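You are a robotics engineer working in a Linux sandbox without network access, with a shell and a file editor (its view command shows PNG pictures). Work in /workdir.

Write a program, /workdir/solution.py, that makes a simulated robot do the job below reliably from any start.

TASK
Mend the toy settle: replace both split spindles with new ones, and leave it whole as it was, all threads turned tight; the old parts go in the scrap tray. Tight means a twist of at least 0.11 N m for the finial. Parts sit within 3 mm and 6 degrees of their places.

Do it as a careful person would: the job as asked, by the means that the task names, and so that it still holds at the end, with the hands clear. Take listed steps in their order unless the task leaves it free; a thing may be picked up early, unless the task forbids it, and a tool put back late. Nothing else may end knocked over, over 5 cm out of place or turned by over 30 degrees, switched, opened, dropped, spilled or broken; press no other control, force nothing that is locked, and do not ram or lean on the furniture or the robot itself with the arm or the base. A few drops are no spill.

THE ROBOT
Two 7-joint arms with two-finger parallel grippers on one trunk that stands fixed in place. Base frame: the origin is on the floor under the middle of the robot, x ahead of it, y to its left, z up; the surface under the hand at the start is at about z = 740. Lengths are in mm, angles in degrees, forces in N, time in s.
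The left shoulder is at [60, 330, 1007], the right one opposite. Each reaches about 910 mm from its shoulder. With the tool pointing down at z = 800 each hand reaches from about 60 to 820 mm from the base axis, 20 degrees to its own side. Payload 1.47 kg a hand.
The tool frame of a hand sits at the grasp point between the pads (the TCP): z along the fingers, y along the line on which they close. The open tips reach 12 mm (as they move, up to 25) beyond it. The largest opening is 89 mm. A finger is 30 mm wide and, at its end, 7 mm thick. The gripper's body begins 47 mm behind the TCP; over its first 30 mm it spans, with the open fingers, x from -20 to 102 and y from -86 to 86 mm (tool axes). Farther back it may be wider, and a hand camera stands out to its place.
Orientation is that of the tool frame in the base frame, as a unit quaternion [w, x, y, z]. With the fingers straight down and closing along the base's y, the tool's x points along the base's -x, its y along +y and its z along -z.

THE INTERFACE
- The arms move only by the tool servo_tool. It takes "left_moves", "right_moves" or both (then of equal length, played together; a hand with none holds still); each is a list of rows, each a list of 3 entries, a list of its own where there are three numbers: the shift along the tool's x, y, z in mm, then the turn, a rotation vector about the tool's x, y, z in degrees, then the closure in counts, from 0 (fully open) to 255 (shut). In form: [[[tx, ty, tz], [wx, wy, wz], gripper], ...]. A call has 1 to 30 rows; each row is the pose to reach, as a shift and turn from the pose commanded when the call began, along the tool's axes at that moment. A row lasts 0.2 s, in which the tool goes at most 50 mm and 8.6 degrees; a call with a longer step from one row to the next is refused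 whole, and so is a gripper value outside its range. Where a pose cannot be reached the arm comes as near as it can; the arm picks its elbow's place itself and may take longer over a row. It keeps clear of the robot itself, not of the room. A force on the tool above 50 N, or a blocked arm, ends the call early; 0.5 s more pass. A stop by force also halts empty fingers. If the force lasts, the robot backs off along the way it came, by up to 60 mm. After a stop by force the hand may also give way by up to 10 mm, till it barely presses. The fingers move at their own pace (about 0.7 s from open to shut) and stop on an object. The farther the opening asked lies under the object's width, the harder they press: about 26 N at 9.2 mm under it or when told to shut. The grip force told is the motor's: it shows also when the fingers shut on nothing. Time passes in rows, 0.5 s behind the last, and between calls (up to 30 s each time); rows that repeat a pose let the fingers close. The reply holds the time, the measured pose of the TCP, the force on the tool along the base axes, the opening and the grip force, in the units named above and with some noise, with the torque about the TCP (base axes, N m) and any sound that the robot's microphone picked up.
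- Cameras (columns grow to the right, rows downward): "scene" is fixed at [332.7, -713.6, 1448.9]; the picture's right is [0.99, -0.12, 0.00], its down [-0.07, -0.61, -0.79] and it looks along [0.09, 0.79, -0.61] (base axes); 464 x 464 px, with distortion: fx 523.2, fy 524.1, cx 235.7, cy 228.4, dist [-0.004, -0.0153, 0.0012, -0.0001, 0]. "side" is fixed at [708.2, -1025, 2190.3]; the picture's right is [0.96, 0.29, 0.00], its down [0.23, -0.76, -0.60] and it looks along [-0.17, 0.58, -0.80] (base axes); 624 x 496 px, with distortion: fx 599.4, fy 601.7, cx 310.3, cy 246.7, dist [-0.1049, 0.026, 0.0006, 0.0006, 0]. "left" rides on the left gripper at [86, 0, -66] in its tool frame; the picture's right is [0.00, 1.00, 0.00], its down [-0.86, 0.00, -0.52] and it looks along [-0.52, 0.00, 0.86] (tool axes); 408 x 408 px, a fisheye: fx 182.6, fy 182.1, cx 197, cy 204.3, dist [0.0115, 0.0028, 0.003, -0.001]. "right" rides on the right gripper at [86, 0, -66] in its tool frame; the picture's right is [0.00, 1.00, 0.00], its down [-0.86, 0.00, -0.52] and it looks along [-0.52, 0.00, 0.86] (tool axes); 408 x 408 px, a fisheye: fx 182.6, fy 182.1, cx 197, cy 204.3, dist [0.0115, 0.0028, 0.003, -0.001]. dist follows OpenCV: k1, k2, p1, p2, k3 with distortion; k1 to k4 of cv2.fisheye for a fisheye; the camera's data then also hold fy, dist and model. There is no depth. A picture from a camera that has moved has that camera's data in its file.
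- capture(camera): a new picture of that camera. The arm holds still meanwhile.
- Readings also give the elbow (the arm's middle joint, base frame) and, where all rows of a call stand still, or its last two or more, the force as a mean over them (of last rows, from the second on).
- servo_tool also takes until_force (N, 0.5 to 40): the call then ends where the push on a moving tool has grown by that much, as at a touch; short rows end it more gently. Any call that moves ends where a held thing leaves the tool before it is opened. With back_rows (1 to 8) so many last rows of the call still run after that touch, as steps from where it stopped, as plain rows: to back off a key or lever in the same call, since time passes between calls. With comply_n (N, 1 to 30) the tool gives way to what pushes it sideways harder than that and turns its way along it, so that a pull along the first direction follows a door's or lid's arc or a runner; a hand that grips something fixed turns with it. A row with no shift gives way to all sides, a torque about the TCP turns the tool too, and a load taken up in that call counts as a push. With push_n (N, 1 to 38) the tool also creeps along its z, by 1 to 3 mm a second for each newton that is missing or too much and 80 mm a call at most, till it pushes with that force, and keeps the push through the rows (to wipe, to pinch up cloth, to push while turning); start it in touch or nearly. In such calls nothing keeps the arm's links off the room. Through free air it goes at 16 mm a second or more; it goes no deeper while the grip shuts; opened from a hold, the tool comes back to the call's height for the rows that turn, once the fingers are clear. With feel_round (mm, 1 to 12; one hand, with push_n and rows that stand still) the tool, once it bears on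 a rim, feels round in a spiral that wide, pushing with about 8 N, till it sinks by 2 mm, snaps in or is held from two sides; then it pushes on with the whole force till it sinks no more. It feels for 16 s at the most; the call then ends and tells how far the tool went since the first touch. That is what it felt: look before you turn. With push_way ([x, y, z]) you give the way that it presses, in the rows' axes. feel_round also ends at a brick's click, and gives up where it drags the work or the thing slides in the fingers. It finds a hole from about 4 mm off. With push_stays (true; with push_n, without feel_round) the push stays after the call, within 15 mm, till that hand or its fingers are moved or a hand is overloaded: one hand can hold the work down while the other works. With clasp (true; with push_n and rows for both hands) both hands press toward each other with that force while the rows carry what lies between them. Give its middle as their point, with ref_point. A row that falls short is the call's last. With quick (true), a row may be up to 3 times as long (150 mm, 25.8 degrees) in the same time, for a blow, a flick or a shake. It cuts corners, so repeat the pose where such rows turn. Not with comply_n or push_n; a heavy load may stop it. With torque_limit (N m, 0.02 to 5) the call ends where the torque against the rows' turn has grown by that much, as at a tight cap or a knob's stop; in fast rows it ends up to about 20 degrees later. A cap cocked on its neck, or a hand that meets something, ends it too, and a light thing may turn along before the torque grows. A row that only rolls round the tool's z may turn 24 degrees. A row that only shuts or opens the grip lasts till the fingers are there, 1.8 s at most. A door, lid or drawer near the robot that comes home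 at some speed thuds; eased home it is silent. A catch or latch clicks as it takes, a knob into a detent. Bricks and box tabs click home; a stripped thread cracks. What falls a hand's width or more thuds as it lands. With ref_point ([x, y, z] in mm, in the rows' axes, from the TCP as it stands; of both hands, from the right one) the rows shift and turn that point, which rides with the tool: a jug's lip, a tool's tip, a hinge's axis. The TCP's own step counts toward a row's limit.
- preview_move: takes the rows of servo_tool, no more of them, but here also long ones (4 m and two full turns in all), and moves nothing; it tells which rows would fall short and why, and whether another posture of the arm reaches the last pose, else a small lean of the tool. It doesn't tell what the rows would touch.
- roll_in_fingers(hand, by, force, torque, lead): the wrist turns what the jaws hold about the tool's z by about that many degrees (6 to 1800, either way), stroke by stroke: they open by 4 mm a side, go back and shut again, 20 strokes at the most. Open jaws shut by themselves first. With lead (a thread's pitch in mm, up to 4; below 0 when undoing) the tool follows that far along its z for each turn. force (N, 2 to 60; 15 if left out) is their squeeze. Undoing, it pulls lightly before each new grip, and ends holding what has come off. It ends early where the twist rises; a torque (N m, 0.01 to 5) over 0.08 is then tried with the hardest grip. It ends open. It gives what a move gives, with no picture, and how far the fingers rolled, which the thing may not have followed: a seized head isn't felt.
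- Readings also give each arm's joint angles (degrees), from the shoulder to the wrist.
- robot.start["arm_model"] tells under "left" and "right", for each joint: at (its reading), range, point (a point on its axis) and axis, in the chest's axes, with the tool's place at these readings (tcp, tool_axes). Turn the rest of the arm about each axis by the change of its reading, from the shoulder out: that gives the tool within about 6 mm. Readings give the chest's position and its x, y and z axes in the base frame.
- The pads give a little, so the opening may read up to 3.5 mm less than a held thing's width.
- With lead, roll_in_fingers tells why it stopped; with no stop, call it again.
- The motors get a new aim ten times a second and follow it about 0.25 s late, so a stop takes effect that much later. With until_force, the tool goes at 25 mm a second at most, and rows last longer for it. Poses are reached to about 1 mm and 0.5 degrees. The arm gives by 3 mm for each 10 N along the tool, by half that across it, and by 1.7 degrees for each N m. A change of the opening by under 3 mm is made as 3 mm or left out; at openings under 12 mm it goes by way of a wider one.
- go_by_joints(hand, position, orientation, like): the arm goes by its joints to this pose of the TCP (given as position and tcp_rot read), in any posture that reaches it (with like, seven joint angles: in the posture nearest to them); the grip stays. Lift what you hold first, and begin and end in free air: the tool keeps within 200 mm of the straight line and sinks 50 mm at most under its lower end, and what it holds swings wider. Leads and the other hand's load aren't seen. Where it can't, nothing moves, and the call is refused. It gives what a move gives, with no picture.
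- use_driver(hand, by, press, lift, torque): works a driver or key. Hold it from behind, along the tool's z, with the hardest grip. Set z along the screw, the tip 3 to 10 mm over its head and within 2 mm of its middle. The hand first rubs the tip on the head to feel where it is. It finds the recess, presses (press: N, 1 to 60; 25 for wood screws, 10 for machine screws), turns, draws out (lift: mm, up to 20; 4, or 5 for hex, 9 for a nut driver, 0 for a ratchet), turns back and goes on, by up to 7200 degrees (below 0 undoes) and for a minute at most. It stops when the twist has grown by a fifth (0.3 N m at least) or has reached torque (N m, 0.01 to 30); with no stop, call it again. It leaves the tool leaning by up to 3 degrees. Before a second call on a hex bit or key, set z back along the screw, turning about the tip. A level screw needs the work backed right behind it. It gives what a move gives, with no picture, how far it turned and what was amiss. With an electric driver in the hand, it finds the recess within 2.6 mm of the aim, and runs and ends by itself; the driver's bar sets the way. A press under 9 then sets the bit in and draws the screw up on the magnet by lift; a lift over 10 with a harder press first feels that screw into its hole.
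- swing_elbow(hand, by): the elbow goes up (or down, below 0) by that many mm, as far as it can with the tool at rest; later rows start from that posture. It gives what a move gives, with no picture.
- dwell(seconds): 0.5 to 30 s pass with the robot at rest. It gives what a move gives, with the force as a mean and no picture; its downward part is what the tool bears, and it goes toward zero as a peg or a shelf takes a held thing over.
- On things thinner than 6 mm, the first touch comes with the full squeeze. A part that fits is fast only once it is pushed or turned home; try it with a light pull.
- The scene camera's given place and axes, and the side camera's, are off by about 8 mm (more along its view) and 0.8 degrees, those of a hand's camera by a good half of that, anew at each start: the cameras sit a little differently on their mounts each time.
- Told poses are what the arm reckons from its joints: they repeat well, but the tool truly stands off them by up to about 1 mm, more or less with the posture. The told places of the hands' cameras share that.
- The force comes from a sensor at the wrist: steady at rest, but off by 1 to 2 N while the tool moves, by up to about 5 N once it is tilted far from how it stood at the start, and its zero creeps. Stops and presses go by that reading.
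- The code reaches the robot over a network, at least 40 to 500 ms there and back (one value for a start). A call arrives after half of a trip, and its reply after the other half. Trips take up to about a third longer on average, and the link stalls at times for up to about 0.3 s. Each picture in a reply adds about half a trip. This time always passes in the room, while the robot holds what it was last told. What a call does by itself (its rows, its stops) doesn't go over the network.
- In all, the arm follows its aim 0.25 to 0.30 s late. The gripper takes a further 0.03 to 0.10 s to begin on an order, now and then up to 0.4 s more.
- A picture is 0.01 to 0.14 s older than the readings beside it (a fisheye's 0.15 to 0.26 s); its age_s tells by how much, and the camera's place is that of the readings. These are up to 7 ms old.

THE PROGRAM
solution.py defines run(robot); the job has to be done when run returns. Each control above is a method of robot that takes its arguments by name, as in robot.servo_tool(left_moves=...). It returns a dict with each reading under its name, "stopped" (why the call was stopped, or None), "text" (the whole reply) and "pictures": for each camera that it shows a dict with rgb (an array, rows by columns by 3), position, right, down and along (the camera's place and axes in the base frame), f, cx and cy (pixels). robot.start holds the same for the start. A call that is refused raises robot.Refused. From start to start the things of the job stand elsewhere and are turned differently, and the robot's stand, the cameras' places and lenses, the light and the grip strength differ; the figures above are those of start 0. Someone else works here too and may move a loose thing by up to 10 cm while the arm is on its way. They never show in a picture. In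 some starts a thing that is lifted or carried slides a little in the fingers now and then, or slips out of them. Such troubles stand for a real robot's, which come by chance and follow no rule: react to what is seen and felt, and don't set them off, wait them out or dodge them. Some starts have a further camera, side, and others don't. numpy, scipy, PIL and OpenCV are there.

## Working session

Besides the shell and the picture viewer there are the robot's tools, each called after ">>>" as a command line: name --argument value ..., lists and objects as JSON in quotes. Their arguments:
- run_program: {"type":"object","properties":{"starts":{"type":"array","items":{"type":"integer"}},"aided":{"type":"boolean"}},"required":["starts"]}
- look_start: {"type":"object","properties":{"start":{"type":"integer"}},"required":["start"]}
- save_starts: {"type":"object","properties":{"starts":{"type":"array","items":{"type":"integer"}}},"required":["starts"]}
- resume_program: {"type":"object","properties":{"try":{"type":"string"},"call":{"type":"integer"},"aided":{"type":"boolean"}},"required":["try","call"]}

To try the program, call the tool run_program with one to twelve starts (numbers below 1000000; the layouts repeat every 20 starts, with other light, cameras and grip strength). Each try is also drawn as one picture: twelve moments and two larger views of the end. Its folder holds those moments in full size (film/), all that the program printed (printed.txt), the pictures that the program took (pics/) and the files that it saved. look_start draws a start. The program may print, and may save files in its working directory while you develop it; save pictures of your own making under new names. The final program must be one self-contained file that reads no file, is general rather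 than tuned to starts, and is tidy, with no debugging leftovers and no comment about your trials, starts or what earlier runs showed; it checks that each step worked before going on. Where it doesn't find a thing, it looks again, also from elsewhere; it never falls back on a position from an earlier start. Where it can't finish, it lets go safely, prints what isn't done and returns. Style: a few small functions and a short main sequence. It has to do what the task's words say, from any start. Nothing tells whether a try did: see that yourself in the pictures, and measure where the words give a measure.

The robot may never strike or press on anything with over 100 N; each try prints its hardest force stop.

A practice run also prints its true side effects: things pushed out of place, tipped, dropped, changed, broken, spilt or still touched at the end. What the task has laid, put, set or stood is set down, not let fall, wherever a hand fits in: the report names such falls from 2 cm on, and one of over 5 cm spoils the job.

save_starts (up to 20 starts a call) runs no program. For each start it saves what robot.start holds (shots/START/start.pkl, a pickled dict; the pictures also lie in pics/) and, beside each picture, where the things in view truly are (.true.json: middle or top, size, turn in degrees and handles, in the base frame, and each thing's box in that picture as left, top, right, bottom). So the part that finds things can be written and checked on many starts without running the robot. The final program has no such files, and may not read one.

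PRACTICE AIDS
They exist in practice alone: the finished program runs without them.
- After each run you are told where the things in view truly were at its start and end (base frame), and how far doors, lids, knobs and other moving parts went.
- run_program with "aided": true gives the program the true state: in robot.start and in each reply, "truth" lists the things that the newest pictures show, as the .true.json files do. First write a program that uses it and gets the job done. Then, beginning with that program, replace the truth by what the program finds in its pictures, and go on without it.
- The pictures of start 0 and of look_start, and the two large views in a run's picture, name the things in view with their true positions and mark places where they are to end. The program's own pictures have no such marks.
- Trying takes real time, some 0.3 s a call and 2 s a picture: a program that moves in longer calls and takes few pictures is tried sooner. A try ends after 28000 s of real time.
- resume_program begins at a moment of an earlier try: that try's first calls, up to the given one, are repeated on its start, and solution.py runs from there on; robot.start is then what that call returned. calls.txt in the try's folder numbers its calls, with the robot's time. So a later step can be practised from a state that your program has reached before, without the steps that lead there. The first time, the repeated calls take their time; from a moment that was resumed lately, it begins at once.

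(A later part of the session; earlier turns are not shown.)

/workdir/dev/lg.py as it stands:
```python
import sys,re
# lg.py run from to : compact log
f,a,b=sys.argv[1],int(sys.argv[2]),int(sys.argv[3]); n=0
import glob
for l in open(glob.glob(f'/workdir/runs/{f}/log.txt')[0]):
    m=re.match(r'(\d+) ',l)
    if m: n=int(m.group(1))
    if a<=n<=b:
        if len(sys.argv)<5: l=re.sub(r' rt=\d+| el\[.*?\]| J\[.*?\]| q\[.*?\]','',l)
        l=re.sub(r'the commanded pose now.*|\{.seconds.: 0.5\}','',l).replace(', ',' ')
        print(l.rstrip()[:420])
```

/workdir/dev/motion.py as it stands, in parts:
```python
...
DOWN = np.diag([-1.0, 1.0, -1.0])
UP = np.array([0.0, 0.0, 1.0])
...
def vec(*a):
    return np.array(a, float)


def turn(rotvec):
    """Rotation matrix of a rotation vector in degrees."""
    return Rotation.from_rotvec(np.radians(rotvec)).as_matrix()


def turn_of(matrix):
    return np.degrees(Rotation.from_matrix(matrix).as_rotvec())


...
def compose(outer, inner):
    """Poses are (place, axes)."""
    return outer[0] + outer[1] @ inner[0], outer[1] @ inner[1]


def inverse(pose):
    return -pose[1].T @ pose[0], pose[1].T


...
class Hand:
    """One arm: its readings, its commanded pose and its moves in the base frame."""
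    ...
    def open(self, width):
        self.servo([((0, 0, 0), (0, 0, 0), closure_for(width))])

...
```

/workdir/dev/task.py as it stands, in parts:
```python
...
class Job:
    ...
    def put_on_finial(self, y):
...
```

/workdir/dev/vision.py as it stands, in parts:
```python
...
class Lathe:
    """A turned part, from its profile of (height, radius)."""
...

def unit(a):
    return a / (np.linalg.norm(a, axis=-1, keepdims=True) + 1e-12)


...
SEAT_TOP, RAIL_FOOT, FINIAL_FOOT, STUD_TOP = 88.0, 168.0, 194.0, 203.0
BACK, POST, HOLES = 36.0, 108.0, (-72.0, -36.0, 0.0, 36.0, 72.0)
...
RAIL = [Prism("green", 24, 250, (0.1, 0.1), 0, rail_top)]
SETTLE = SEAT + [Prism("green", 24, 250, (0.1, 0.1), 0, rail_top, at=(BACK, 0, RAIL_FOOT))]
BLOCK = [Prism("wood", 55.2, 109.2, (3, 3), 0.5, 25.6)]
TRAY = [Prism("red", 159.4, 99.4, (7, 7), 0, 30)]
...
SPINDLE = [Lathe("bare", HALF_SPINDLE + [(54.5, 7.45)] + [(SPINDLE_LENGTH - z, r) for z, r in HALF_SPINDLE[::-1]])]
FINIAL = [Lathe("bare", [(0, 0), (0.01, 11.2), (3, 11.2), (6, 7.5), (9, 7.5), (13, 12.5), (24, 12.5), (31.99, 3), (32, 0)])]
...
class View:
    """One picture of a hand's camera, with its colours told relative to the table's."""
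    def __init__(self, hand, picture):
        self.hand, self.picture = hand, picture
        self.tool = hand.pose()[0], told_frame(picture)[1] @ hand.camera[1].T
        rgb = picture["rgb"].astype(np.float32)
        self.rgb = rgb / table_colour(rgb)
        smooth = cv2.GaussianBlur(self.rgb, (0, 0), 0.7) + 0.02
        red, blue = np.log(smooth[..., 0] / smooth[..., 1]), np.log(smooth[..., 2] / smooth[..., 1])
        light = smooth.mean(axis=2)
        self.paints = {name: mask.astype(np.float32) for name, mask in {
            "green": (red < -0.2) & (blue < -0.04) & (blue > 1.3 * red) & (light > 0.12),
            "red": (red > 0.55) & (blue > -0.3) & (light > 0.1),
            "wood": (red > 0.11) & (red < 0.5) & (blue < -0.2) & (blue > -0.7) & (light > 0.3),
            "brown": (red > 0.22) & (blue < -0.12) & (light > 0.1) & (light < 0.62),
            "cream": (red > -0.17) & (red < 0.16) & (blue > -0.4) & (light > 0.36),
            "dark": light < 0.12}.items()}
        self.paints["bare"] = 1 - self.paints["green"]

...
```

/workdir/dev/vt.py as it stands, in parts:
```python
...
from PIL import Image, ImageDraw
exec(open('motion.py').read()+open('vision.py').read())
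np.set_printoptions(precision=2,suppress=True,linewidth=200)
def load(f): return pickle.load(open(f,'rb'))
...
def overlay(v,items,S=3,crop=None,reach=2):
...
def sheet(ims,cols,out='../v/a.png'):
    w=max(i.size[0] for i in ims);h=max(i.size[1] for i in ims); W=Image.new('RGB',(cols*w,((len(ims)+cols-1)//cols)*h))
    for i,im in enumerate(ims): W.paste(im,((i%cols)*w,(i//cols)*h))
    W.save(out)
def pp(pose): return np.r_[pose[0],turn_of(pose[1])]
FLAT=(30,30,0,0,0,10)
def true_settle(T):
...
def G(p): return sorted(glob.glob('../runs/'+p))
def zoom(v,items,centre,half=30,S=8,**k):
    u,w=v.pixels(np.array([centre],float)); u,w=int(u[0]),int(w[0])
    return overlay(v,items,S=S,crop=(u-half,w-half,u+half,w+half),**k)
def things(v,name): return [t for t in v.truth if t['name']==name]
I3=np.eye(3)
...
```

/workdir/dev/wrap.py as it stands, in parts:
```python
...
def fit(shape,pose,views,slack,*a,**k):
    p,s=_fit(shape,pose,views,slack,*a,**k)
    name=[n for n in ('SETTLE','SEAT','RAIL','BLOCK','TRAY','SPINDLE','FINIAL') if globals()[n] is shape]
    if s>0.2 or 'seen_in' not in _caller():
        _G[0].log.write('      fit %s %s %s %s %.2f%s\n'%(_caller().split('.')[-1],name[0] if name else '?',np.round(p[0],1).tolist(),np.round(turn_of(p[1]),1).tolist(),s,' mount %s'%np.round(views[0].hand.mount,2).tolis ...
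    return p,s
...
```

>>> resume_program --try "011_start4" --call 376 --aided true

```text
start 4: the program crashed; ended at 630 s after 45 calls; force stops 0; side effects: ws finial0 is still touched; picture: runs/014_start4/film.png
truly, at the start (base frame, mm): toy settle seat middle [460.0, 40.0, 841.0], turned -90.0 degrees; cream spindle middle [496.0, 112.0, 867.0], turned -90.0 degrees; cream spindle middle [560.0, 299.0, 805.0], turned -81.0 degrees; cream spindle middle [496.0, 40.0, 867.0], turned -90.0 degrees; cream spindle middle [496.0, 4.0, 867.0], turned -90.0 degrees; cream spindle middle [568.0, 250.0, 805.0], turned -81.0 degrees; crest rail middle [496.0, 40.0, 928.0], turned -90.0 degrees; finial middle [496.0, 148.0, 950.0], turned -90.0 degrees; finial middle [496.0, -68.0, 950.0], turned -90.0 degrees; split spindle middle [496.0, 76.0, 867.0], turned -90.0 degrees; split spindle middle [496.0, -32.0, 867.0], turned -90.0 degrees; scrap top [614.0, -244.0, 745.0], turned -97.0 degrees; stubby wax brush middle [365.0, -300.0, 783.0], turned -90.0 degrees; brown wax pot middle [405.0, -360.0, 766.0], turned -90.0 degrees; wax pot lid middle [320.0, -360.0, 746.0], turned -90.0 degrees
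truly, at the end (base frame, mm): toy settle seat middle [469.0, 42.0, 841.0], turned -85.0 degrees; cream spindle middle [499.0, 116.0, 867.0], turned -86.0 degrees; cream spindle middle [510.0, -27.0, 867.0], turned 64.0 degrees; cream spindle middle [505.0, 45.0, 867.0], turned -85.0 degrees; cream spindle middle [508.0, 9.0, 867.0], turned -85.0 degrees; cream spindle middle [502.0, 81.0, 867.0], turned 64.0 degrees; crest rail middle [505.0, 45.0, 928.0], turned -85.0 degrees; finial middle [496.0, 152.0, 957.0], turned 11.0 degrees; finial middle [513.0, -63.0, 950.0], turned -8.0 degrees; split spindle middle [614.0, -230.0, 753.0], turned -97.0 degrees; split spindle middle [611.0, -256.0, 752.0], turned -97.0 degrees; scrap top [614.0, -244.0, 745.0], turned -97.0 degrees; spindle block middle [565.0, 274.0, 753.0], turned -81.0 degrees; stubby wax brush middle [365.0, -300.0, 783.0], turned -90.0 degrees; brown wax pot middle [405.0, -360.0, 766.0], turned -90.0 degrees; leaflet middle [791.0, 99.0, 873.0], turned -103.0 degrees
orce on the tool changed by as much as was asked; the commanded pose now lies on the row's line, as far along as the tool got[([462.0, 41.0, 841.0], 0), ([497.0, 148.0, 959.0], 0), ([498.0, -66.0, 950.0], 0)]
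  after t 573.5 [498.1 148.3 971.9] [-1.5, 2.9, 8.6] [([462.0, 41.0, 841.0], 0), ([498.0, 149.0, 956.0], 0), ([498.0, -67.0, 950.0], 0)]
  lifted t 576.3 [498.2 148.3 978. ] [-0.2, 0.4, 0.0] [([462.0, 41.0, 841.0], 0), ([498.0, 149.0, 962.0], 0), ([498.0, -67.0, 950.0], 0)]
feel -2.5 0
  touch t 581.8 [494.4 148.6 975. ] [-0.4, 0.4, 0.7] stopped in row 7 (left hand): the force on the tool changed by as much as was asked; the commanded pose now lies on the row's line, as far along as the tool got[([462.0, 41.0, 841.0], 0), ([494.0, 150.0, 959.0], 0), ([498.0, -67.0, 950.0], 0)]
  after t 599.0 [498.  148.4 971.1] [-2.0, 4.4, 7.1] [([467.0, 39.0, 842.0], 1), ([498.0, 149.0, 956.0], 1), ([511.0, -66.0, 950.0], 1)]
  lifted t 602.5 [497.7 148.3 977. ] [-0.2, -0.1, 0.1] [([467.0, 38.0, 841.0], 0), ([497.0, 149.0, 962.0], 0), ([508.0, -68.0, 950.0], 0)]
feel 2.5 0
  touch t 611.2 [500.1 147.5 974.2] [0.0, 0.6, 0.6] stopped in row 6 (left hand): the force on the tool changed by as much as was asked; the commanded pose now lies on the row's line, as far along as the tool got[([467.0, 38.0, 841.0], 0), ([500.0, 148.0, 959.0], 0), ([508.0, -68.0, 950.0], 0)]
  after t 628.4 [497.3 148.8 970.5] [-1.7, -2.5, 6.7] [([469.0, 39.0, 842.0], 1), ([497.0, 150.0, 956.0], 1), ([517.0, -65.0, 950.0], 1)]
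   (trouble t=629.6 call 45: the left hand was stopped: stopped in row 2 (left hand): the force on the tool changed by as much as was asked; the commanded pose now lies on the row's line, as far along as the tool got in ease)
Traceback (most recent call last):
  File "solution.py", line 844, in run
    _run(_G[0])
    ~~~~^^^^^^^
  File "solution.py", line 869, in _run
    L.ease(L.aim[0]+6*UP); rep('  lifted')
    ~~~~~~^^^^^^^^^^^^^^^
  File "solution.py", line 156, in ease
    raise Trouble(f"the {self.side} hand was stopped: {self.reply['stopped']}")
<run_path>.Trouble: the left hand was stopped: stopped in row 2 (left hand): the force on the tool changed by as much as was asked; the commanded pose now lies on the row's line, as far along as the tool got
```

```bash
cd /workdir; cat runs/014_start4/printed.txt | cut -c1-420
```

```text
push 1.2 0
  touch t 557.7 [498.7 149.9 975.1] [0.1, 0.4, 0.4] stopped in row 5 (left hand): the force on the tool changed by as much as was asked; the commanded pose now lies on the row's line, as far along as the tool got[([462.0, 41.0, 841.0], 0), ([499.0, 151.0, 959.0], 1), ([498.0, -66.0, 950.0], 0)]
  after t 559.2 [499.3 149.8 974.9] [-1.7, 0.8, 8.3] [([462.0, 41.0, 842.0], 0), ([499.0, 151.0, 959.0], 1), ([499.0, -66.0, 950.0], 0)]
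  lifted t 563.6 [499.  150.1 981.4] [-0.1, 0.7, 0.1] [([462.0, 41.0, 841.0], 0), ([499.0, 151.0, 965.0], 1), ([498.0, -66.0, 950.0], 0)]
push 0 -1.6
  touch t 571.9 [497.4 147.5 975. ] [-0.3, 0.7, 0.3] stopped in row 5 (left hand): the force on the tool changed by as much as was asked; the commanded pose now lies on the row's line, as far along as the tool got[([462.0, 41.0, 841.0], 0), ([497.0, 148.0, 959.0], 0), ([498.0, -66.0, 950.0], 0)]
  after t 573.5 [498.1 148.3 971.9] [-1.5, 2.9, 8.6] [([462.0, 41.0, 841.0], 0), ([498.0, 149.0, 956.0], 0), ([498.0, -67.0, 950.0], 0)]
  lifted t 576.3 [498.2 148.3 978. ] [-0.2, 0.4, 0.0] [([462.0, 41.0, 841.0], 0), ([498.0, 149.0, 962.0], 0), ([498.0, -67.0, 950.0], 0)]
feel -2.5 0
  touch t 581.8 [494.4 148.6 975. ] [-0.4, 0.4, 0.7] stopped in row 7 (left hand): the force on the tool changed by as much as was asked; the commanded pose now lies on the row's line, as far along as the tool got[([462.0, 41.0, 841.0], 0), ([494.0, 150.0, 959.0], 0), ([498.0, -67.0, 950.0], 0)]
  after t 599.0 [498.  148.4 971.1] [-2.0, 4.4, 7.1] [([467.0, 39.0, 842.0], 1), ([498.0, 149.0, 956.0], 1), ([511.0, -66.0, 950.0], 1)]
  lifted t 602.5 [497.7 148.3 977. ] [-0.2, -0.1, 0.1] [([467.0, 38.0, 841.0], 0), ([497.0, 149.0, 962.0], 0), ([508.0, -68.0, 950.0], 0)]
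feel 2.5 0
  touch t 611.2 [500.1 147.5 974.2] [0.0, 0.6, 0.6] stopped in row 6 (left hand): the force on the tool changed by as much as was asked; the commanded pose now lies on the row's line, as far along as the tool got[([467.0, 38.0, 841.0], 0), ([500.0, 148.0, 959.0], 0), ([508.0, -68.0, 950.0], 0)]
  after t 628.4 [497.3 148.8 970.5] [-1.7, -2.5, 6.7] [([469.0, 39.0, 842.0], 1), ([497.0, 150.0, 956.0], 1), ([517.0, -65.0, 950.0], 1)]
   (trouble t=629.6 call 45: the left hand was stopped: stopped in row 2 (left hand): the force on the tool changed by as much as was asked; the commanded pose now lies on the row's line, as far along as the tool got in ease)
Traceback (most recent call last):
  File "solution.py", line 844, in run
    _run(_G[0])
    ~~~~^^^^^^^
  File "solution.py", line 869, in _run
    L.ease(L.aim[0]+6*UP); rep('  lifted')
    ~~~~~~^^^^^^^^^^^^^^^
  File "solution.py", line 156, in ease
    raise Trouble(f"the {self.side} hand was stopped: {self.reply['stopped']}")
<run_path>.Trouble: the left hand was stopped: stopped in row 2 (left hand): the force on the tool changed by as much as was asked; the commanded pose now lies on the row's line, as far along as the tool got
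```

```bash
cd /workdir/dev; cat >> vt.py <<'E'
class XH:
    read=Hand.read; pose=Hand.pose
def xview(f):
    d=load(f); h=XH(); h.side=d['cam']; h.reply=d['read']; h.mount=d['extra']['mount']; h.camera=d['extra']['camera']
    v=View(h,d['pic']); v.truth=d['truth']; v.name=f; return v
def tpose(t,dz): return vec(*t['centre'])-[0,0,dz],turn([0,0,t['yaw']+90])
E
cat > t12.py <<'E'
from vt import *
ims=[]
for f in G('011_start[24]/snap_04[678]*'):
    v=xview(f); t=tpose(things(v,'crest rail')[0],20); g=(v.tool[0]-[0,0,34],t[1])
    q,s=fit(RAIL,g,[v],(2,5,6,5,1,1)); print(f[8:],(pp(q)-pp(t)),s,q[0]-v.tool[0]); ims.append(overlay(v,[(RAIL,q)],S=2,crop=(90,0,300,340)))
sheet(ims,6)
E
python3 t12.py
cat > held.py <<'E'
import sys,re,glob,numpy as np
# offsets of held things from the TCP, from the logs
for f in sorted(glob.glob(f'/workdir/runs/{sys.argv[1]}/log.txt')):
    print(f[14:]); last=None; cur=None; prev={}
    for l in open(f):
        m=re.match(r'(\d+) (\w+) .*? t=([\d.]+) rt=\d+ ([lr]) \[(.*?)\].* w([\d.]+)/([\d.]+) .*J\[.*?\] ?(.*)',l)
        if m:
            cur=(int(m[1]),m[3],m[4],np.array(eval(m[5])),float(m[6]),float(m[7]))
            x=re.sub(r'head pan, tilt: \[.*?\]( \| )?','',m[8])
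            if x and 'changed by as much' not in x and 'torque grew' not in x: print('   NOTE',m[1],x[:230])
            if cur[5]<5: prev.pop(cur[2],None)
        elif l.startswith('      T') and cur and cur[5]>5:
            c=[(np.linalg.norm(np.array(eval(p))-cur[3]),n,np.array(eval(p))-cur[3],int(t)) for n,p,t in re.findall(r'(\w+) +\[(.*?)\] -?\d+ (\d+)',l) if n in {14:('split','cream'),15:('split','cream'),24:('crest','finial'),25:('finial',)}.get(round(cur[4]),())]
            c=[x for x in c if np.hypot(*x[2][:2])<(14 if x[1]!='split' else 25) and x[0]<60]
            if c:
                d,n,o,t=min(c,key=lambda x:x[0]); p=prev.get(cur[2])
                if p and p[0]==n and (abs(p[1]-d)>2.2 or n!='split' and abs(t-p[2])>2): print('   SLIDE',cur[0],cur[1],n,'dist',round(p[1],1),'->',round(d,1),'tilt',p[2],'->',t,np.round(o,1))
                prev[cur[2]]=(n,d,t)
        elif l.startswith('!!!'): print('  ',l.strip()[:200])
E
python3 held.py '011*'
```

```text
011_start2/snap_046_put_on_rail.pkl [ 0.17 -0.79  0.34  0.24  0.11 -0.31] 0.0 [ -0.13  -0.49 -33.86]
011_start2/snap_047_put_on_rail.hover.find.pkl [ 0.09 -0.93  0.32  0.16  0.15 -0.4 ] 0.0 [ -0.11  -0.53 -39.18]
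011_start2/snap_048_put_on_rail.pkl [-0.81 -1.34  1.03  0.18  0.12 -0.4 ] 0.0 [ -0.11  -0.74 -39.17]
011_start4/snap_046_put_on_rail.pkl [-0.53 -0.37  0.26  0.25 -0.08 -0.16] 0.0 [ -0.13  -0.67 -33.44]
011_start4/snap_047_put_on_rail.hover.find.pkl [-1.09 -0.75  0.31  0.23  0.04 -0.17] 0.0 [ -0.19  -0.55 -33.39]
011_start4/snap_048_put_on_rail.pkl [-0.63 -0.94  0.73  0.3   0.11  0.34] 0.0 [ -0.23  -0.94 -33.37]
011_start2/log.txt
   NOTE 277 the left tool went since the first touch: [4.8, 0.7, -2.9]
   SLIDE 277 419.9 cream dist 35.1 -> 31.7 tilt 0 -> 2 [ -0.6   0.3 -31.7]
   SLIDE 298 443.0 crest dist 14.2 -> 20.0 tilt 0 -> 0 [  0.3   0.2 -20. ]
   !!! TROUBLE ('the rail does not go down',) in put_on_rail
011_start3/log.txt
   NOTE 248 the left tool went since the first touch: [4.7, 4.7, -1.6]
   SLIDE 248 401.0 cream dist 34.3 -> 32.3 tilt 0 -> 6 [ -0.6  -1.3 -32.3]
   !!! TROUBLE ('the finial does not take the thread',) in put_on_finial
011_start4/log.txt
   NOTE 378 heard: thud, thud, thud, thud
   SLIDE 378 558.1 finial dist 16.2 -> 16.7 tilt 1 -> 22 [ -1.2  -0.2 -16.7]
   !!! TROUBLE ('the finial does not take the thread',) in put_on_finial
011_start5/log.txt
   NOTE 233 the left tool went since the first touch: [3.0, -3.6, -2.8]
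   SLIDE 233 366.7 cream dist 33.7 -> 30.8 tilt 0 -> 1 [ -0.1   0.1 -30.8]
   NOTE 264 the left tool went since the first touch: [-0.6, 0.1, -11.1] | stopped in row 3 (left hand): it sank and bears again, or is held from two sides; the commanded pose is now the measured one
011_start6/log.txt
   NOTE 6 right hand out of reach, approached as far as the arm can: row 4 (row 4: the arm is stretched; short by 6.0 mm and 0.0 degrees)
   NOTE 7 right hand out of reach, approached as far as the arm can: row 1 (row 1: the arm is stretched; short by 5.0 mm and 0.0 degrees)
   NOTE 8 right hand out of reach, approached as far as the arm can: row 1 (row 1: the arm is stretched; short by 5.0 mm and 0.0 degrees)
   NOTE 9 right hand out of reach, approached as far as the arm can: row 1 (row 1: the arm is stretched; short by 5.0 mm and 0.0 degrees)
   !!! TROUBLE ('the right hand did not reach [ 426.   71. 1217.]',) in calibrate.travel.go
011_start7/log.txt
   NOTE 6 right hand out of reach, approached as far as the arm can: row 5 (row 5: the arm is stretched; short by 8.0 mm and 0.0 degrees)
   NOTE 7 right hand out of reach, approached as far as the arm can: row 1 (row 1: the arm is stretched; short by 7.0 mm and 0.0 degrees)
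   NOTE 8 right hand out of reach, approached as far as the arm can: row 1 (row 1: the arm is stretched; short by 6.0 mm and 0.0 degrees)
   NOTE 9 right hand out of reach, approached as far as the arm can: row 1 (row 1: the arm is stretched; short by 6.0 mm and 0.0 degrees)
   !!! TROUBLE ('the right hand did not reach [ 483.   21. 1211.]',) in calibrate.travel.go
```

View /workdir/v/a.png

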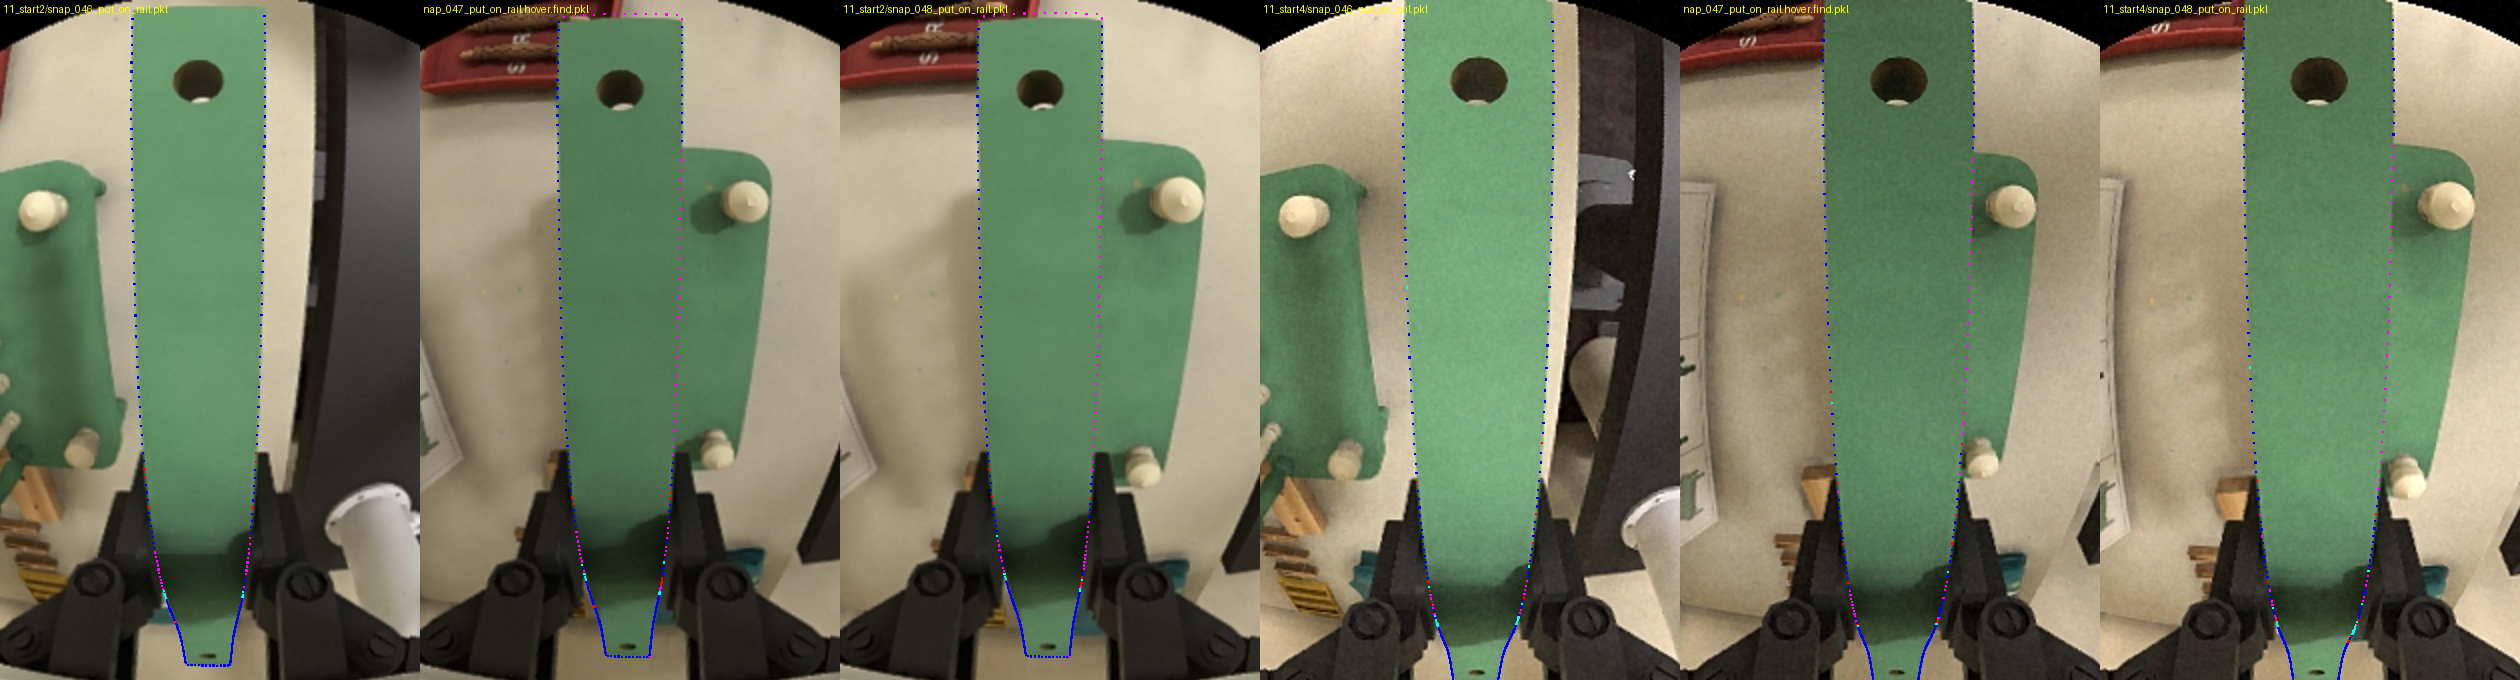

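```bash
cd /workdir; python3 dev/lg.py 011_start3 224 252 | grep -v "dwell\|capture" | cut -c1-260; python3 dev/lg.py 011_start5 255 266 | grep -v "dwell\|capture"| cut -c1-260;  python3 dev/lg.py 011_start2 268 278 | grep -v "dwell\|capture"| cut -c1-260
```

```text
      fit seen_in BLOCK [525.3 256.8 740.0] [-0.0 0.0 6.0] 0.68
      fit seen_in BLOCK [525.4 256.8 740.0] [-0.0 0.0 5.9] 0.67
      fit seen_in BLOCK [525.3 256.8 740.0] [-0.0 0.0 6.0] 0.68
226 servo {'until_force': 5} t=352.1 l [522.7 282.3 839.8] F[0.3 0.2 0.5] T[-0.03 0.03 0.01] w35.7/0.0
227 servo  t=353.0 l [522.8 282.3 840.0] F[0.2 -0.1 0.4] T[0.02 0.02 0.02] w35.7/0.2
228 servo  t=353.9 l [522.5 281.1 840.1] F[0.5 -0.2 0.5] T[0.02 0.06 0.02] w35.7/0.0
229 servo  t=354.8 l [522.6 281.2 840.2] F[0.4 0.0 0.6] T[0.0 0.05 0.02] w35.7/0.1
      fit unmoved_in BLOCK [525.6 257.0 740.0] [-0.0 -0.0 5.6] 0.48
232 servo  t=357.7 l [522.6 281.3 840.1] F[0.5 -0.1 0.6] T[-0.01 0.06 0.01] w14.8/27.7
      T cream  [523 281 806] -84 0
233 servo {'until_force': 5} t=359.4 l [522.7 281.6 862.6] F[0.4 0.0 -0.2] T[0.01 0.05 0.01] w14.8/28.1
      T cream  [523 282 828] -84 0
234 servo  t=361.8 l [523.9 281.4 1053.7] F[0.4 -0.1 0.2] T[0.01 0.04 0.01] w14.8/27.8
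      T cream  [524 281 1019] -84 0
235 servo  t=364.5 l [523.9 281.1 1053.6] F[0.1 -0.3 0.3] T[0.04 0.0 0.03] w14.8/28.1
      T cream  [524 280 1019] 61 0
236 servo  t=366.8 l [426.5 -30.4 1055.0] F[0.6 0.4 0.1] T[-0.04 0.07 0.01] w14.8/27.9
      T cream  [426 -32 1021] 61 0
      T cream  [425 -32 1021] 60 0
      fit seen_in SEAT [411.3 41.9 740.0] [0.0 0.0 0.3] 0.70
      fit seen_in SEAT [411.3 41.9 740.0] [0.0 -0.0 0.3] 0.70
      fit seen_in SEAT [411.5 1.8 740.0] [-0.0 -0.0 0.3] 0.42
      fit seen_in SEAT [411.3 42.2 740.0] [-0.0 -0.0 0.3] 0.54
      fit seen_in SEAT [411.6 -16.8 740.0] [0.0 -0.0 0.3] 0.37
239 servo  t=369.9 l [447.1 -29.9 1031.6] F[0.5 -0.3 0.1] T[0.04 0.05 0.01] w14.8/28.0
      T cream  [446 -31 997] 60 0
240 servo {'until_force': 5} t=374.8 l [447.2 -30.4 926.5] F[0.1 -0.5 0.3] T[0.07 0.0 0.01] w14.8/28.1
      T cream  [447 -31 892] 60 0; scrap  [575 -246 755] -70 0
241 servo  t=375.8 l [447.1 -30.3 926.5] F[0.2 -0.1 0.3] T[0.01 0.02 0.01] w14.8/27.9
      T cream  [446 -31 892] 60 0
242 servo  t=376.6 l [447.5 -29.1 925.3] F[0.4 -0.1 0.3] T[0.02 0.04 0.03] w14.8/27.9
      T cream  [447 -30 891] 60 0
243 servo  t=378.3 l [447.5 -29.1 925.3] F[0.3 -0.1 0.5] T[0.02 0.03 0.02] w14.8/28.1
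244 servo  t=379.2 l [448.2 -30.9 925.7] F[0.3 -0.3 0.3] T[0.04 0.04 0.02] w14.8/28.1
      T cream  [448 -32 891] 60 0
      T cream  [447 -32 891] 60 0
      fit unmoved_in SEAT [410.4 41.4 740.0] [0.0 0.0 0.3] 0.58
247 servo {'until_force': 3.0} t=382.9 l [447.9 -30.3 913.3] F[0.3 0.0 0.3] T[0.0 0.03 0.01] w14.8/28.2 stopped in row 8 (left hand): the force on the tool changed by as much as was asked;
      T cream  [447 -31 879] 60 0
248 servo {'push_n': 8 'feel_round': 5} t=401.0 l [452.6 -25.7 900.3] F[-3.0 3.1 9.8] T[0.29 0.27 0.0] w14.5/27.7 the left tool went since the first touch: [4.7 4.7 -1.6]
      T cream  [451 113 868] -90 3; cream  [451 41 868] -90 3; cream  [451 5 868] -90 3; cream  [452 -27 868] 76 6; finial [382 -49 848] 91 3; finial [383 133 848] 71 3; toy se [414 41 844] -90 3
249 servo  t=403.0 l [452.1 -25.5 900.2] F[0.4 -0.1 0.4] T[0.02 0.05 0.01] w27.3/0.0
      T cream  [445 113 867] -89 0; cream  [446 41 867] -89 0; cream  [447 6 867] -89 0; cream  [448 -31 868] 76 0; finial [379 132 844] 72 0; finial [380 -50 844] 91 0; spindl [525 256 753] -84 0; toy se [410 41 841] -89 0
250 servo  t=404.9 l [452.1 -25.7 1000.2] F[0.2 -0.3 0.2] T[0.05 0.02 0.02] w27.3/0.0
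      T cream  [448 -31 867] 76 0
251 servo  t=405.8 l [452.1 -26.0 1004.9] F[0.2 0.0 0.2] T[0.0 0.01 0.01] w27.3/0.0
255 servo  t=394.4 l [524.9 229.2 1055.0] F[-0.3 0.2 0.3] T[-0.04 -0.04 -0.01] w14.8/27.8
      T cream  [525 229 1021] 60 0
256 servo  t=396.0 l [426.2 75.3 1054.3] F[0.2 0.7 -0.1] T[-0.09 0.04 -0.01] w14.8/28.2
      T cream  [426 75 1020] 60 0
      fit seen_in SEAT [412.7 35.7 740.0] [-0.0 0.0 0.6] 0.76
      fit seen_in SEAT [412.7 35.7 740.0] [-0.0 0.0 0.6] 0.76
      fit seen_in SEAT [413.2 -8.0 740.0] [-0.0 0.0 0.8] 0.46
259 servo  t=398.1 l [448.8 72.9 1030.1] F[-0.1 0.7 0.3] T[-0.1 -0.02 0.0] w14.8/28.6
      T cream  [449 73 996] 60 0
260 servo {'until_force': 5} t=402.9 l [448.2 72.3 925.7] F[0.0 0.3 -0.1] T[-0.05 0.01 -0.01] w14.8/27.8
      T cream  [448 72 891] 60 0; spindl [527 255 753] -93 0
      T cream  [448 72 892] 60 0
      fit unmoved_in SEAT [412.0 35.8 740.0] [-0.0 0.0 0.7] 0.65
263 servo {'until_force': 3.0} t=406.3 l [448.7 72.2 913.1] F[-0.2 0.5 0.1] T[-0.01 -0.01 -0.01] w14.8/27.8 stopped in row 8 (left hand): the force on the tool changed by as much as was asked;
      T cream  [449 72 879] 60 0
264 servo {'push_n': 8 'feel_round': 5} t=408.9 l [448.3 72.0 901.7] F[-0.2 0.1 0.1] T[-0.03 -0.03 0.0] w14.8/27.7 the left tool went since the first touch: [-0.6 0.1 -11.1] | stopped in row 3 (left hand): it sank and bears again or is held from two sides; the
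      T cream  [448 72 868] 60 0
265 servo  t=409.9 l [448.3 72.1 901.6] F[-0.1 0.3 0.0] T[-0.05 -0.02 0.0] w27.7/0.1
      T cream  [448 72 867] 60 0
266 servo  t=411.7 l [448.6 72.4 1004.9] F[-0.1 0.4 -0.1] T[-0.07 -0.01 -0.01] w27.7/0.1
      fit seen_in SEAT [410.0 40.1 740.0] [-0.0 0.0 0.0] 0.78
      fit seen_in SEAT [410.0 40.1 740.0] [-0.0 0.0 0.1] 0.78
      fit seen_in SEAT [410.0 -3.5 740.0] [-0.0 0.0 0.1] 0.47
269 servo  t=391.5 l [445.6 75.6 1030.8] F[0.0 -0.1 -0.5] T[0.01 0.02 -0.01] w14.7/24.1
      T cream  [446 75 996] 60 0; spindl [512 264 753] -88 0
270 servo {'until_force': 5} t=396.3 l [445.4 76.0 926.7] F[0.1 -0.1 0.1] T[0.01 0.01 -0.01] w14.7/24.1
      T cream  [445 75 892] 60 0
271 servo  t=397.1 l [445.3 76.1 926.5] F[0.0 0.2 0.0] T[-0.02 0.03 -0.01] w14.7/23.8
272 servo  t=397.9 l [445.8 77.2 925.6] F[0.1 0.0 -0.4] T[0.02 0.03 -0.01] w14.7/23.9
      T cream  [446 76 891] 60 0
273 servo  t=398.7 l [446.1 75.7 925.7] F[0.0 0.2 -0.4] T[-0.02 0.01 -0.01] w14.7/23.9
      T cream  [446 75 891] 60 0
      fit unmoved_in SEAT [409.7 40.4 740.0] [-0.0 0.0 0.1] 0.64
276 servo {'until_force': 3.0} t=402.2 l [446.0 76.3 913.1] F[0.0 0.4 -0.3] T[-0.01 0.03 -0.01] w14.7/24.1 stopped in row 9 (left hand): the force on the tool changed by as much as was asked;
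      T cream  [446 76 878] 60 0
277 servo {'push_n': 8 'feel_round': 5} t=419.9 l [451.6 76.7 899.7] F[-3.3 4.1 6.3] T[0.23 0.29 -0.03] w14.3/23.7 the left tool went since the first touch: [4.8 0.7 -2.9]
      T cream  [451 112 868] -90 2; cream  [451 4 868] -89 2; cream  [451 40 868] -89 2; cream  [451 77 868] 76 2; cream  [452 -32 868] 41 2; finial [383 131 847] 71 2; finial [384 -52 847] 91 2; toy se [414 40 843] -89 2
278 servo  t=421.8 l [450.9 77.0 899.6] F[0.0 0.0 -0.5] T[0.02 0.02 -0.01] w27.6/0.1
      T cream  [448 -32 867] 40 0; cream  [448 40 867] -90 0; cream  [449 112 867] -90 0; cream  [449 4 867] -90 0; cream  [449 76 867] 76 0; finial [381 -51 844] 91 0; finial [381 132 844] 71 0; toy se [413 40 841] -90 0
```

```bash
cd /workdir/dev; cat > t13.py <<'E'
from vt import *
ims=[]
for f in G('011_start[2345]/snap_*_fit_spindle.pkl'):
    v=xview(f)
    if v.tool[0][2]>950: continue
    g=(v.tool[0]+v.tool[1]@[0,0,88.5],v.tool[1]@DOWN)
    q,s=fit(SPINDLE,g,[v],(3,1,1,1,2,0)); 
    t=min(things(v,'cream spindle'),key=lambda t:np.linalg.norm(t['centre']-v.tool[0]+[0,0,34]))
    print(f[8:],'fit-nominal',compose(inverse(g),q)[0],turn_of(compose(inverse(g),q)[1]),round(s,2),'true centre-tcp',t['centre']-v.tool[0],t['tilt']); ims.append(overlay(v,[(SPINDLE,q)],S=5,crop=(160,175,240,305)))
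sheet(ims,4)
E
python3 t13.py
```

```text
011_start2/snap_036_fit_spindle.pkl fit-nominal [-0.55  0.01  0.05] [ 0.21  0.15 -0.  ] 0.17 true centre-tcp [  0.   -0.3 -34.5] 0
011_start2/snap_042_fit_spindle.pkl fit-nominal [-1.91  0.06 -0.07] [ 0.11 -0.12 -0.  ] 0.15 true centre-tcp [ -0.1  -0.8 -34.8] 0
011_start3/snap_036_fit_spindle.pkl fit-nominal [-1.41  0.38 -0.01] [ 0.12  0.04 -0.  ] 0.17 true centre-tcp [ -1.1  -1.3 -34.6] 0
011_start3/snap_042_fit_spindle.pkl fit-nominal [-1.37  0.23  0.01] [-0.09 -0.06  0.  ] 0.15 true centre-tcp [ -0.5  -1.4 -34.9] 0
011_start4/snap_036_fit_spindle.pkl fit-nominal [-0.84  0.32  0.01] [-0.1   0.01  0.  ] 0.15 true centre-tcp [ -0.2  -0.7 -34.2] 0
011_start4/snap_042_fit_spindle.pkl fit-nominal [-1.17  0.29 -0.02] [-0.09 -0.11  0.  ] 0.14 true centre-tcp [ -0.1  -0.6 -34.7] 0
011_start5/snap_036_fit_spindle.pkl fit-nominal [-1.15 -0.07 -0.01] [ 0.04 -0.02  0.  ] 0.15 true centre-tcp [  0.3  -0.7 -33.8] 0
011_start5/snap_042_fit_spindle.pkl fit-nominal [-1.33  0.14 -0.04] [-0.01 -0.05 -0.  ] 0.15 true centre-tcp [ -0.3  -0.2 -34.2] 0
```

View /workdir/v/a.png

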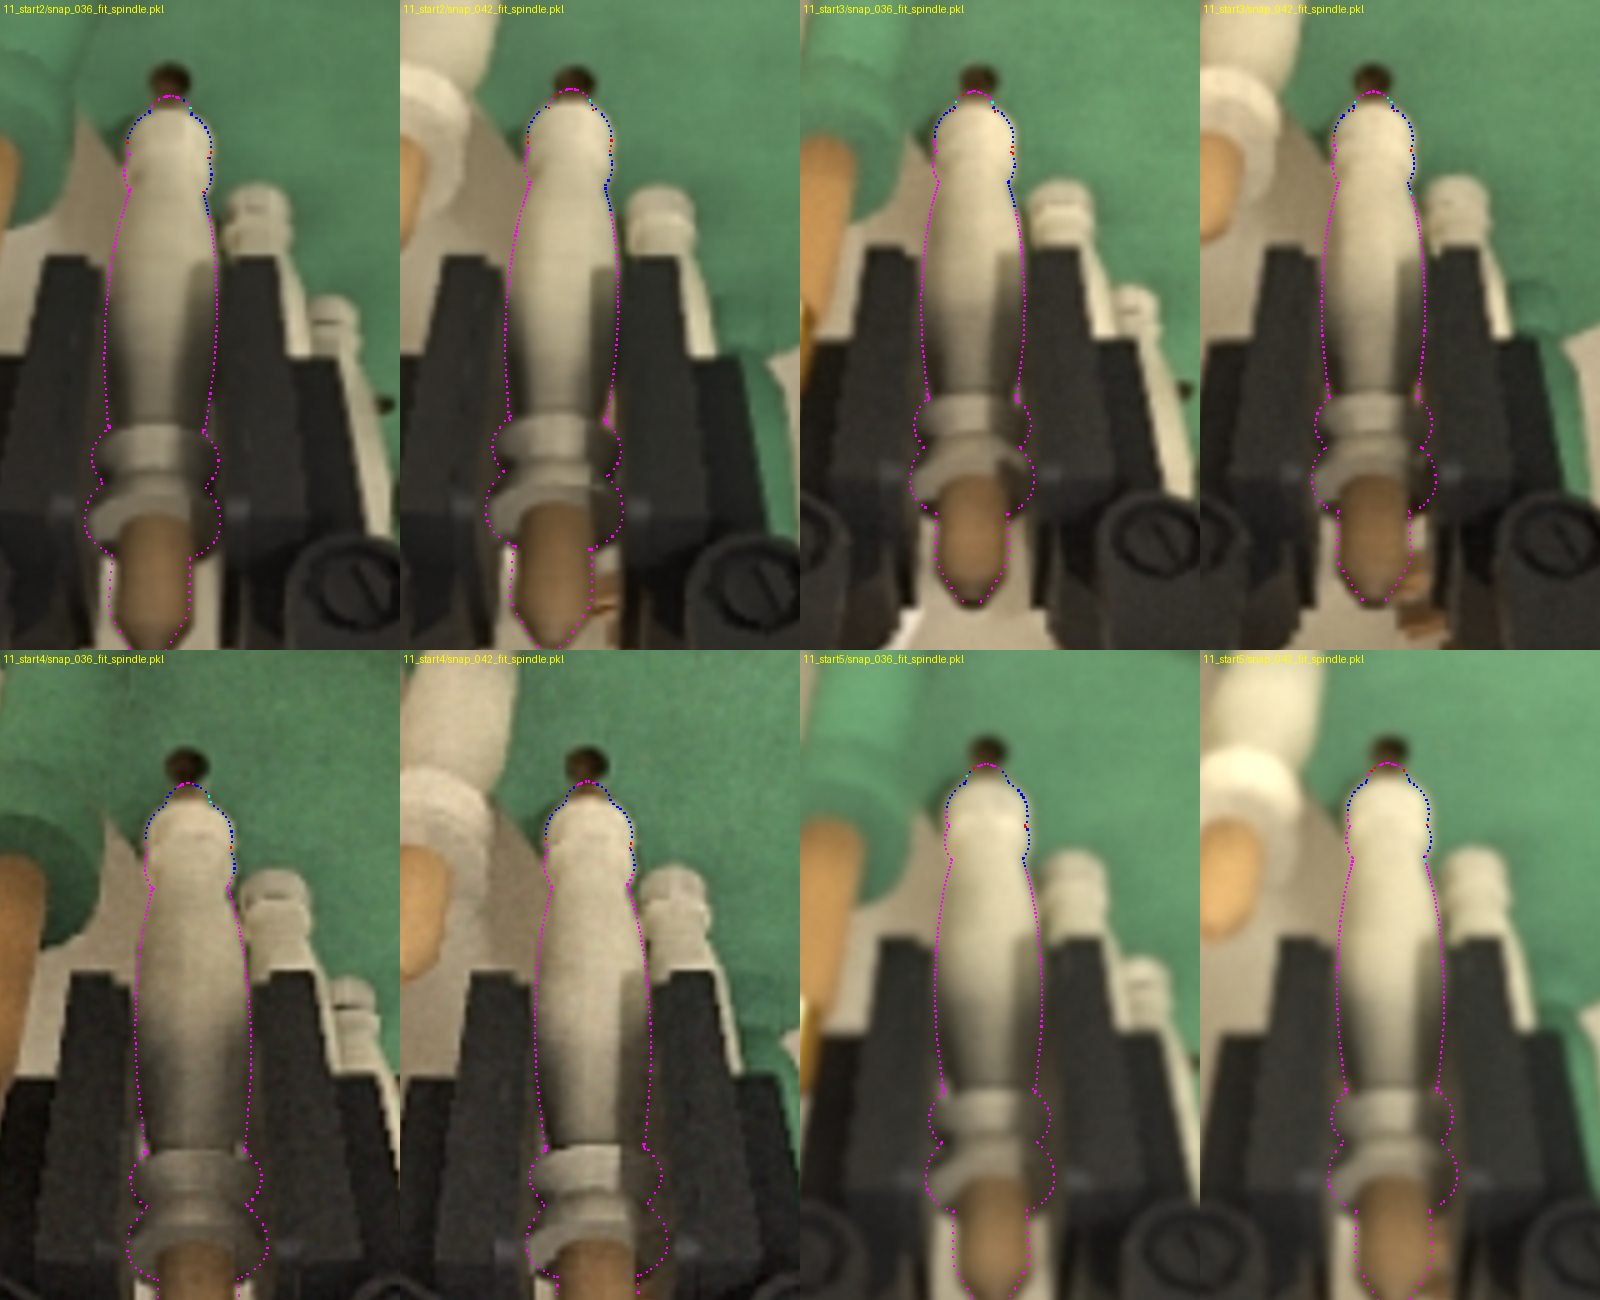

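```bash
cd /workdir/dev; python3 - <<'E'
v=open('vision.py').read()
v=v.replace('''def unit(a):''','''class Hole:
    """The mouth of a hole in a green top."""

    def __init__(self, radius, at):
        angle = np.linspace(0, 2 * np.pi, 24, endpoint=False)
        self.paint, self.at = "bare", vec(*at)
        self.rim = radius * np.c_[np.cos(angle), np.sin(angle), 0 * angle]

    def outline(self, eye):
        return self.rim, unit(np.cross(np.cross(UP, self.rim), eye - self.rim))


def unit(a):''')
v=v.replace('''BLOCK = [''','''LOOSE_RAIL = RAIL + [Hole(4.5, (0, y, 26)) for y in (-POST, POST)]
STUD = [Lathe("brass", [(0, 0), (0.01, 3), (8, 3), (9, 2), (9.01, 0)])]
BLOCK = [''')
v=v.replace('''            "dark": light''','''            "brass": (red > 0.2) & (blue < -0.5),
            "dark": light''')
open('vision.py','w').write(v)
E
cat > t14.py <<'E'
from vt import *
ims=[]
for f in G('011_start[2345]/snap_04[678]*rail*'):
    v=xview(f); t=tpose(things(v,'crest rail')[0],20); g=(v.tool[0]-[0,0,34],t[1])
    q,s=fit(LOOSE_RAIL,g,[v],(2,5,6,5,1,1)); print(f[8:],(pp(q)-pp(t)),round(s,2),q[0]-v.tool[0]); 
    if '046' in f: ims.append(zoom(v,[(LOOSE_RAIL,q)],q[0]+q[1]@[0,-108,26],half=25,S=8))
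for f in G('011_start[345]/snap_*put_on_finial.hover*'):
    v=xview(f); t=true_settle(v.truth); q,s=fit(SETTLE,t,[v],FLAT); y=np.sign(v.tool[0][1]-q[0][1])*108
    g=compose(q,(vec(BACK,y,FINIAL_FOOT),I3))
    if np.linalg.norm((g[0]-v.tool[0])[:2])>20: continue
    r,s=fit(STUD,g,[v],(2,2,0,0,0,0),reaches=(4,3,2,2)); print(f[8:],'stud-settle',r[0]-g[0],round(s,2),'settle-true',q[0]-t[0]); ims.append(zoom(v,[(STUD,r)],r[0],half=25,S=8))
for f in G('011_start[345]/snap_*put_on_finial.pkl')+G('011_start[345]/snap_*put_on_finial.hover*'):
    v=xview(f); t=min(things(v,'finial'),key=lambda t:np.linalg.norm(t['centre']-v.tool[0]))
    if np.linalg.norm(t['centre']-v.tool[0])>20: continue
    g=(v.tool[0]+v.tool[1]@[0,0,32],v.tool[1]@DOWN); r,s=fit(FINIAL,g,[v],(2,1,0,0,0,0),reaches=(4,3,2,2))
    print(f[8:],v.tool[0][2],compose(inverse(g),r)[0],round(s,2),'true',g[1].T@(t['centre']-v.tool[0]))
    if v.tool[0][2]<900: ims.append(zoom(v,[(FINIAL,r)],r[0]+[0,0,12],half=33,S=6))
sheet(ims,5)
E
python3 t14.py
```

```text
011_start2/snap_046_put_on_rail.pkl [ 0.16  0.11  0.26  0.16  0.16 -0.31] 0.87 [ -0.14   0.41 -33.94]
011_start2/snap_047_put_on_rail.hover.find.pkl [ 0.1   0.09  0.21  0.07  0.18 -0.4 ] 0.79 [ -0.1    0.49 -39.29]
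011_start2/snap_048_put_on_rail.pkl [-0.82 -0.16  0.89  0.08  0.19 -0.39] 0.78 [ -0.12   0.44 -39.31]
011_start3/snap_046_put_on_rail.pkl [-0.04  0.64  1.26  0.31 -0.17 -0.16] 0.88 [ -0.04   0.14 -32.54]
011_start3/snap_047_put_on_rail.hover.find.pkl [-0.18  0.13  1.1  -0.09  0.09 -0.41] 0.78 [ -0.18  -0.07 -32.5 ]
011_start3/snap_048_put_on_rail.pkl [-0.2  -0.17  1.38 -0.26 -0.01 -0.43] 0.76 [ -0.1   -0.17 -32.52]
011_start4/snap_046_put_on_rail.pkl [-0.53  0.16  0.22  0.18 -0.09 -0.17] 0.89 [ -0.13  -0.14 -33.48]
011_start4/snap_047_put_on_rail.hover.find.pkl [-1.1  -0.31  0.23  0.19  0.09 -0.17] 0.8 [ -0.2   -0.11 -33.47]
011_start4/snap_048_put_on_rail.pkl [-0.65 -0.12  0.6   0.24  0.15  0.34] 0.78 [ -0.25  -0.12 -33.5 ]
011_start5/snap_046_put_on_rail.pkl [-0.38 -0.48  1.29  0.18  0.02 -0.3 ] 0.83 [ -0.18   0.72 -33.01]
011_start5/snap_047_put_on_rail.hover.find.pkl [ 0.29 -0.58  0.52 -0.02  0.21 -0.51] 0.71 [ -0.21   0.62 -32.88]
011_start5/snap_048_put_on_rail.pkl [ 0.45 -0.25  1.37 -0.14  0.11 -0.5 ] 0.73 [ -0.25   0.45 -32.73]
011_start3/snap_052_put_on_finial.hover.find.pkl stud-settle [0.25 0.45 0.  ] 0.97 settle-true [0.7  1.01 0.  ]
011_start4/snap_052_put_on_finial.hover.find.pkl stud-settle [-0.61  0.16  0.  ] 1.0 settle-true [0.46 0.32 0.  ]
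011_start4/snap_057_put_on_finial.hover.find.pkl stud-settle [-0.29  0.59 -0.  ] 0.87 settle-true [-0.09  0.03 -0.  ]
011_start5/snap_052_put_on_finial.hover.find.pkl stud-settle [ 0.16 -0.05  0.  ] 0.0 settle-true [-0.25  0.74  0.  ]
011_start5/snap_057_put_on_finial.hover.find.pkl stud-settle [-0.14  0.91 -0.  ] 0.63 settle-true [-0.18 -0.62  0.  ]
011_start3/snap_051_put_on_finial.pkl 879.8 [0.96 0.1  0.  ] 0.25 true [ -1.59  -0.31 -15.8 ]
011_start3/snap_053_put_on_finial.pkl 980.4 [0. 0. 0.] 0.0 true [ -0.59  -0.12 -15.4 ]
011_start4/snap_051_put_on_finial.pkl 880.0 [-0.07  0.17 -0.  ] 0.31 true [ -0.3    0.43 -16.  ]
011_start4/snap_053_put_on_finial.pkl 980.1 [-0.12  0.12  0.  ] 0.0 true [ -0.19   0.23 -16.1 ]
011_start4/snap_056_put_on_finial.pkl 880.2 [-0.39  0.18  0.  ] 0.29 true [ -1.13  -0.62 -16.2 ]
011_start4/snap_058_put_on_finial.pkl 980.1 [-0.62  0.17 -0.  ] 0.16 true [ -0.36   0.44 -16.1 ]
011_start5/snap_051_put_on_finial.pkl 880.5 [0.34 0.09 0.  ] 0.3 true [ -0.7   -0.41 -16.5 ]
011_start5/snap_053_put_on_finial.pkl 979.7 [0. 0. 0.] 0.0 true [ -0.64   0.51 -16.7 ]
011_start5/snap_056_put_on_finial.pkl 880.4 [-0.23  0.39  0.  ] 0.26 true [ -1.46   0.06 -16.4 ]
011_start5/snap_058_put_on_finial.pkl 980.4 [-1.4  -0.01 -0.  ] 0.0 true [ -0.73   0.36 -16.4 ]
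011_start3/snap_052_put_on_finial.hover.find.pkl 1002.2 [0. 0. 0.] 0.0 true [ -0.47   0.16 -16.2 ]
011_start4/snap_052_put_on_finial.hover.find.pkl 1001.7 [0. 0. 0.] 0.0 true [ -0.7    0.31 -15.7 ]
011_start4/snap_057_put_on_finial.hover.find.pkl 1001.9 [-0.68  0.25 -0.  ] 0.0 true [ -1.68  -0.09 -15.89]
011_start5/snap_052_put_on_finial.hover.find.pkl 1001.9 [0. 0. 0.] 0.0 true [ -0.83   0.63 -15.89]
011_start5/snap_057_put_on_finial.hover.find.pkl 1002.0 [-1.64  0.41 -0.  ] 0.0 true [ -1.93  -0.07 -17.  ]
```

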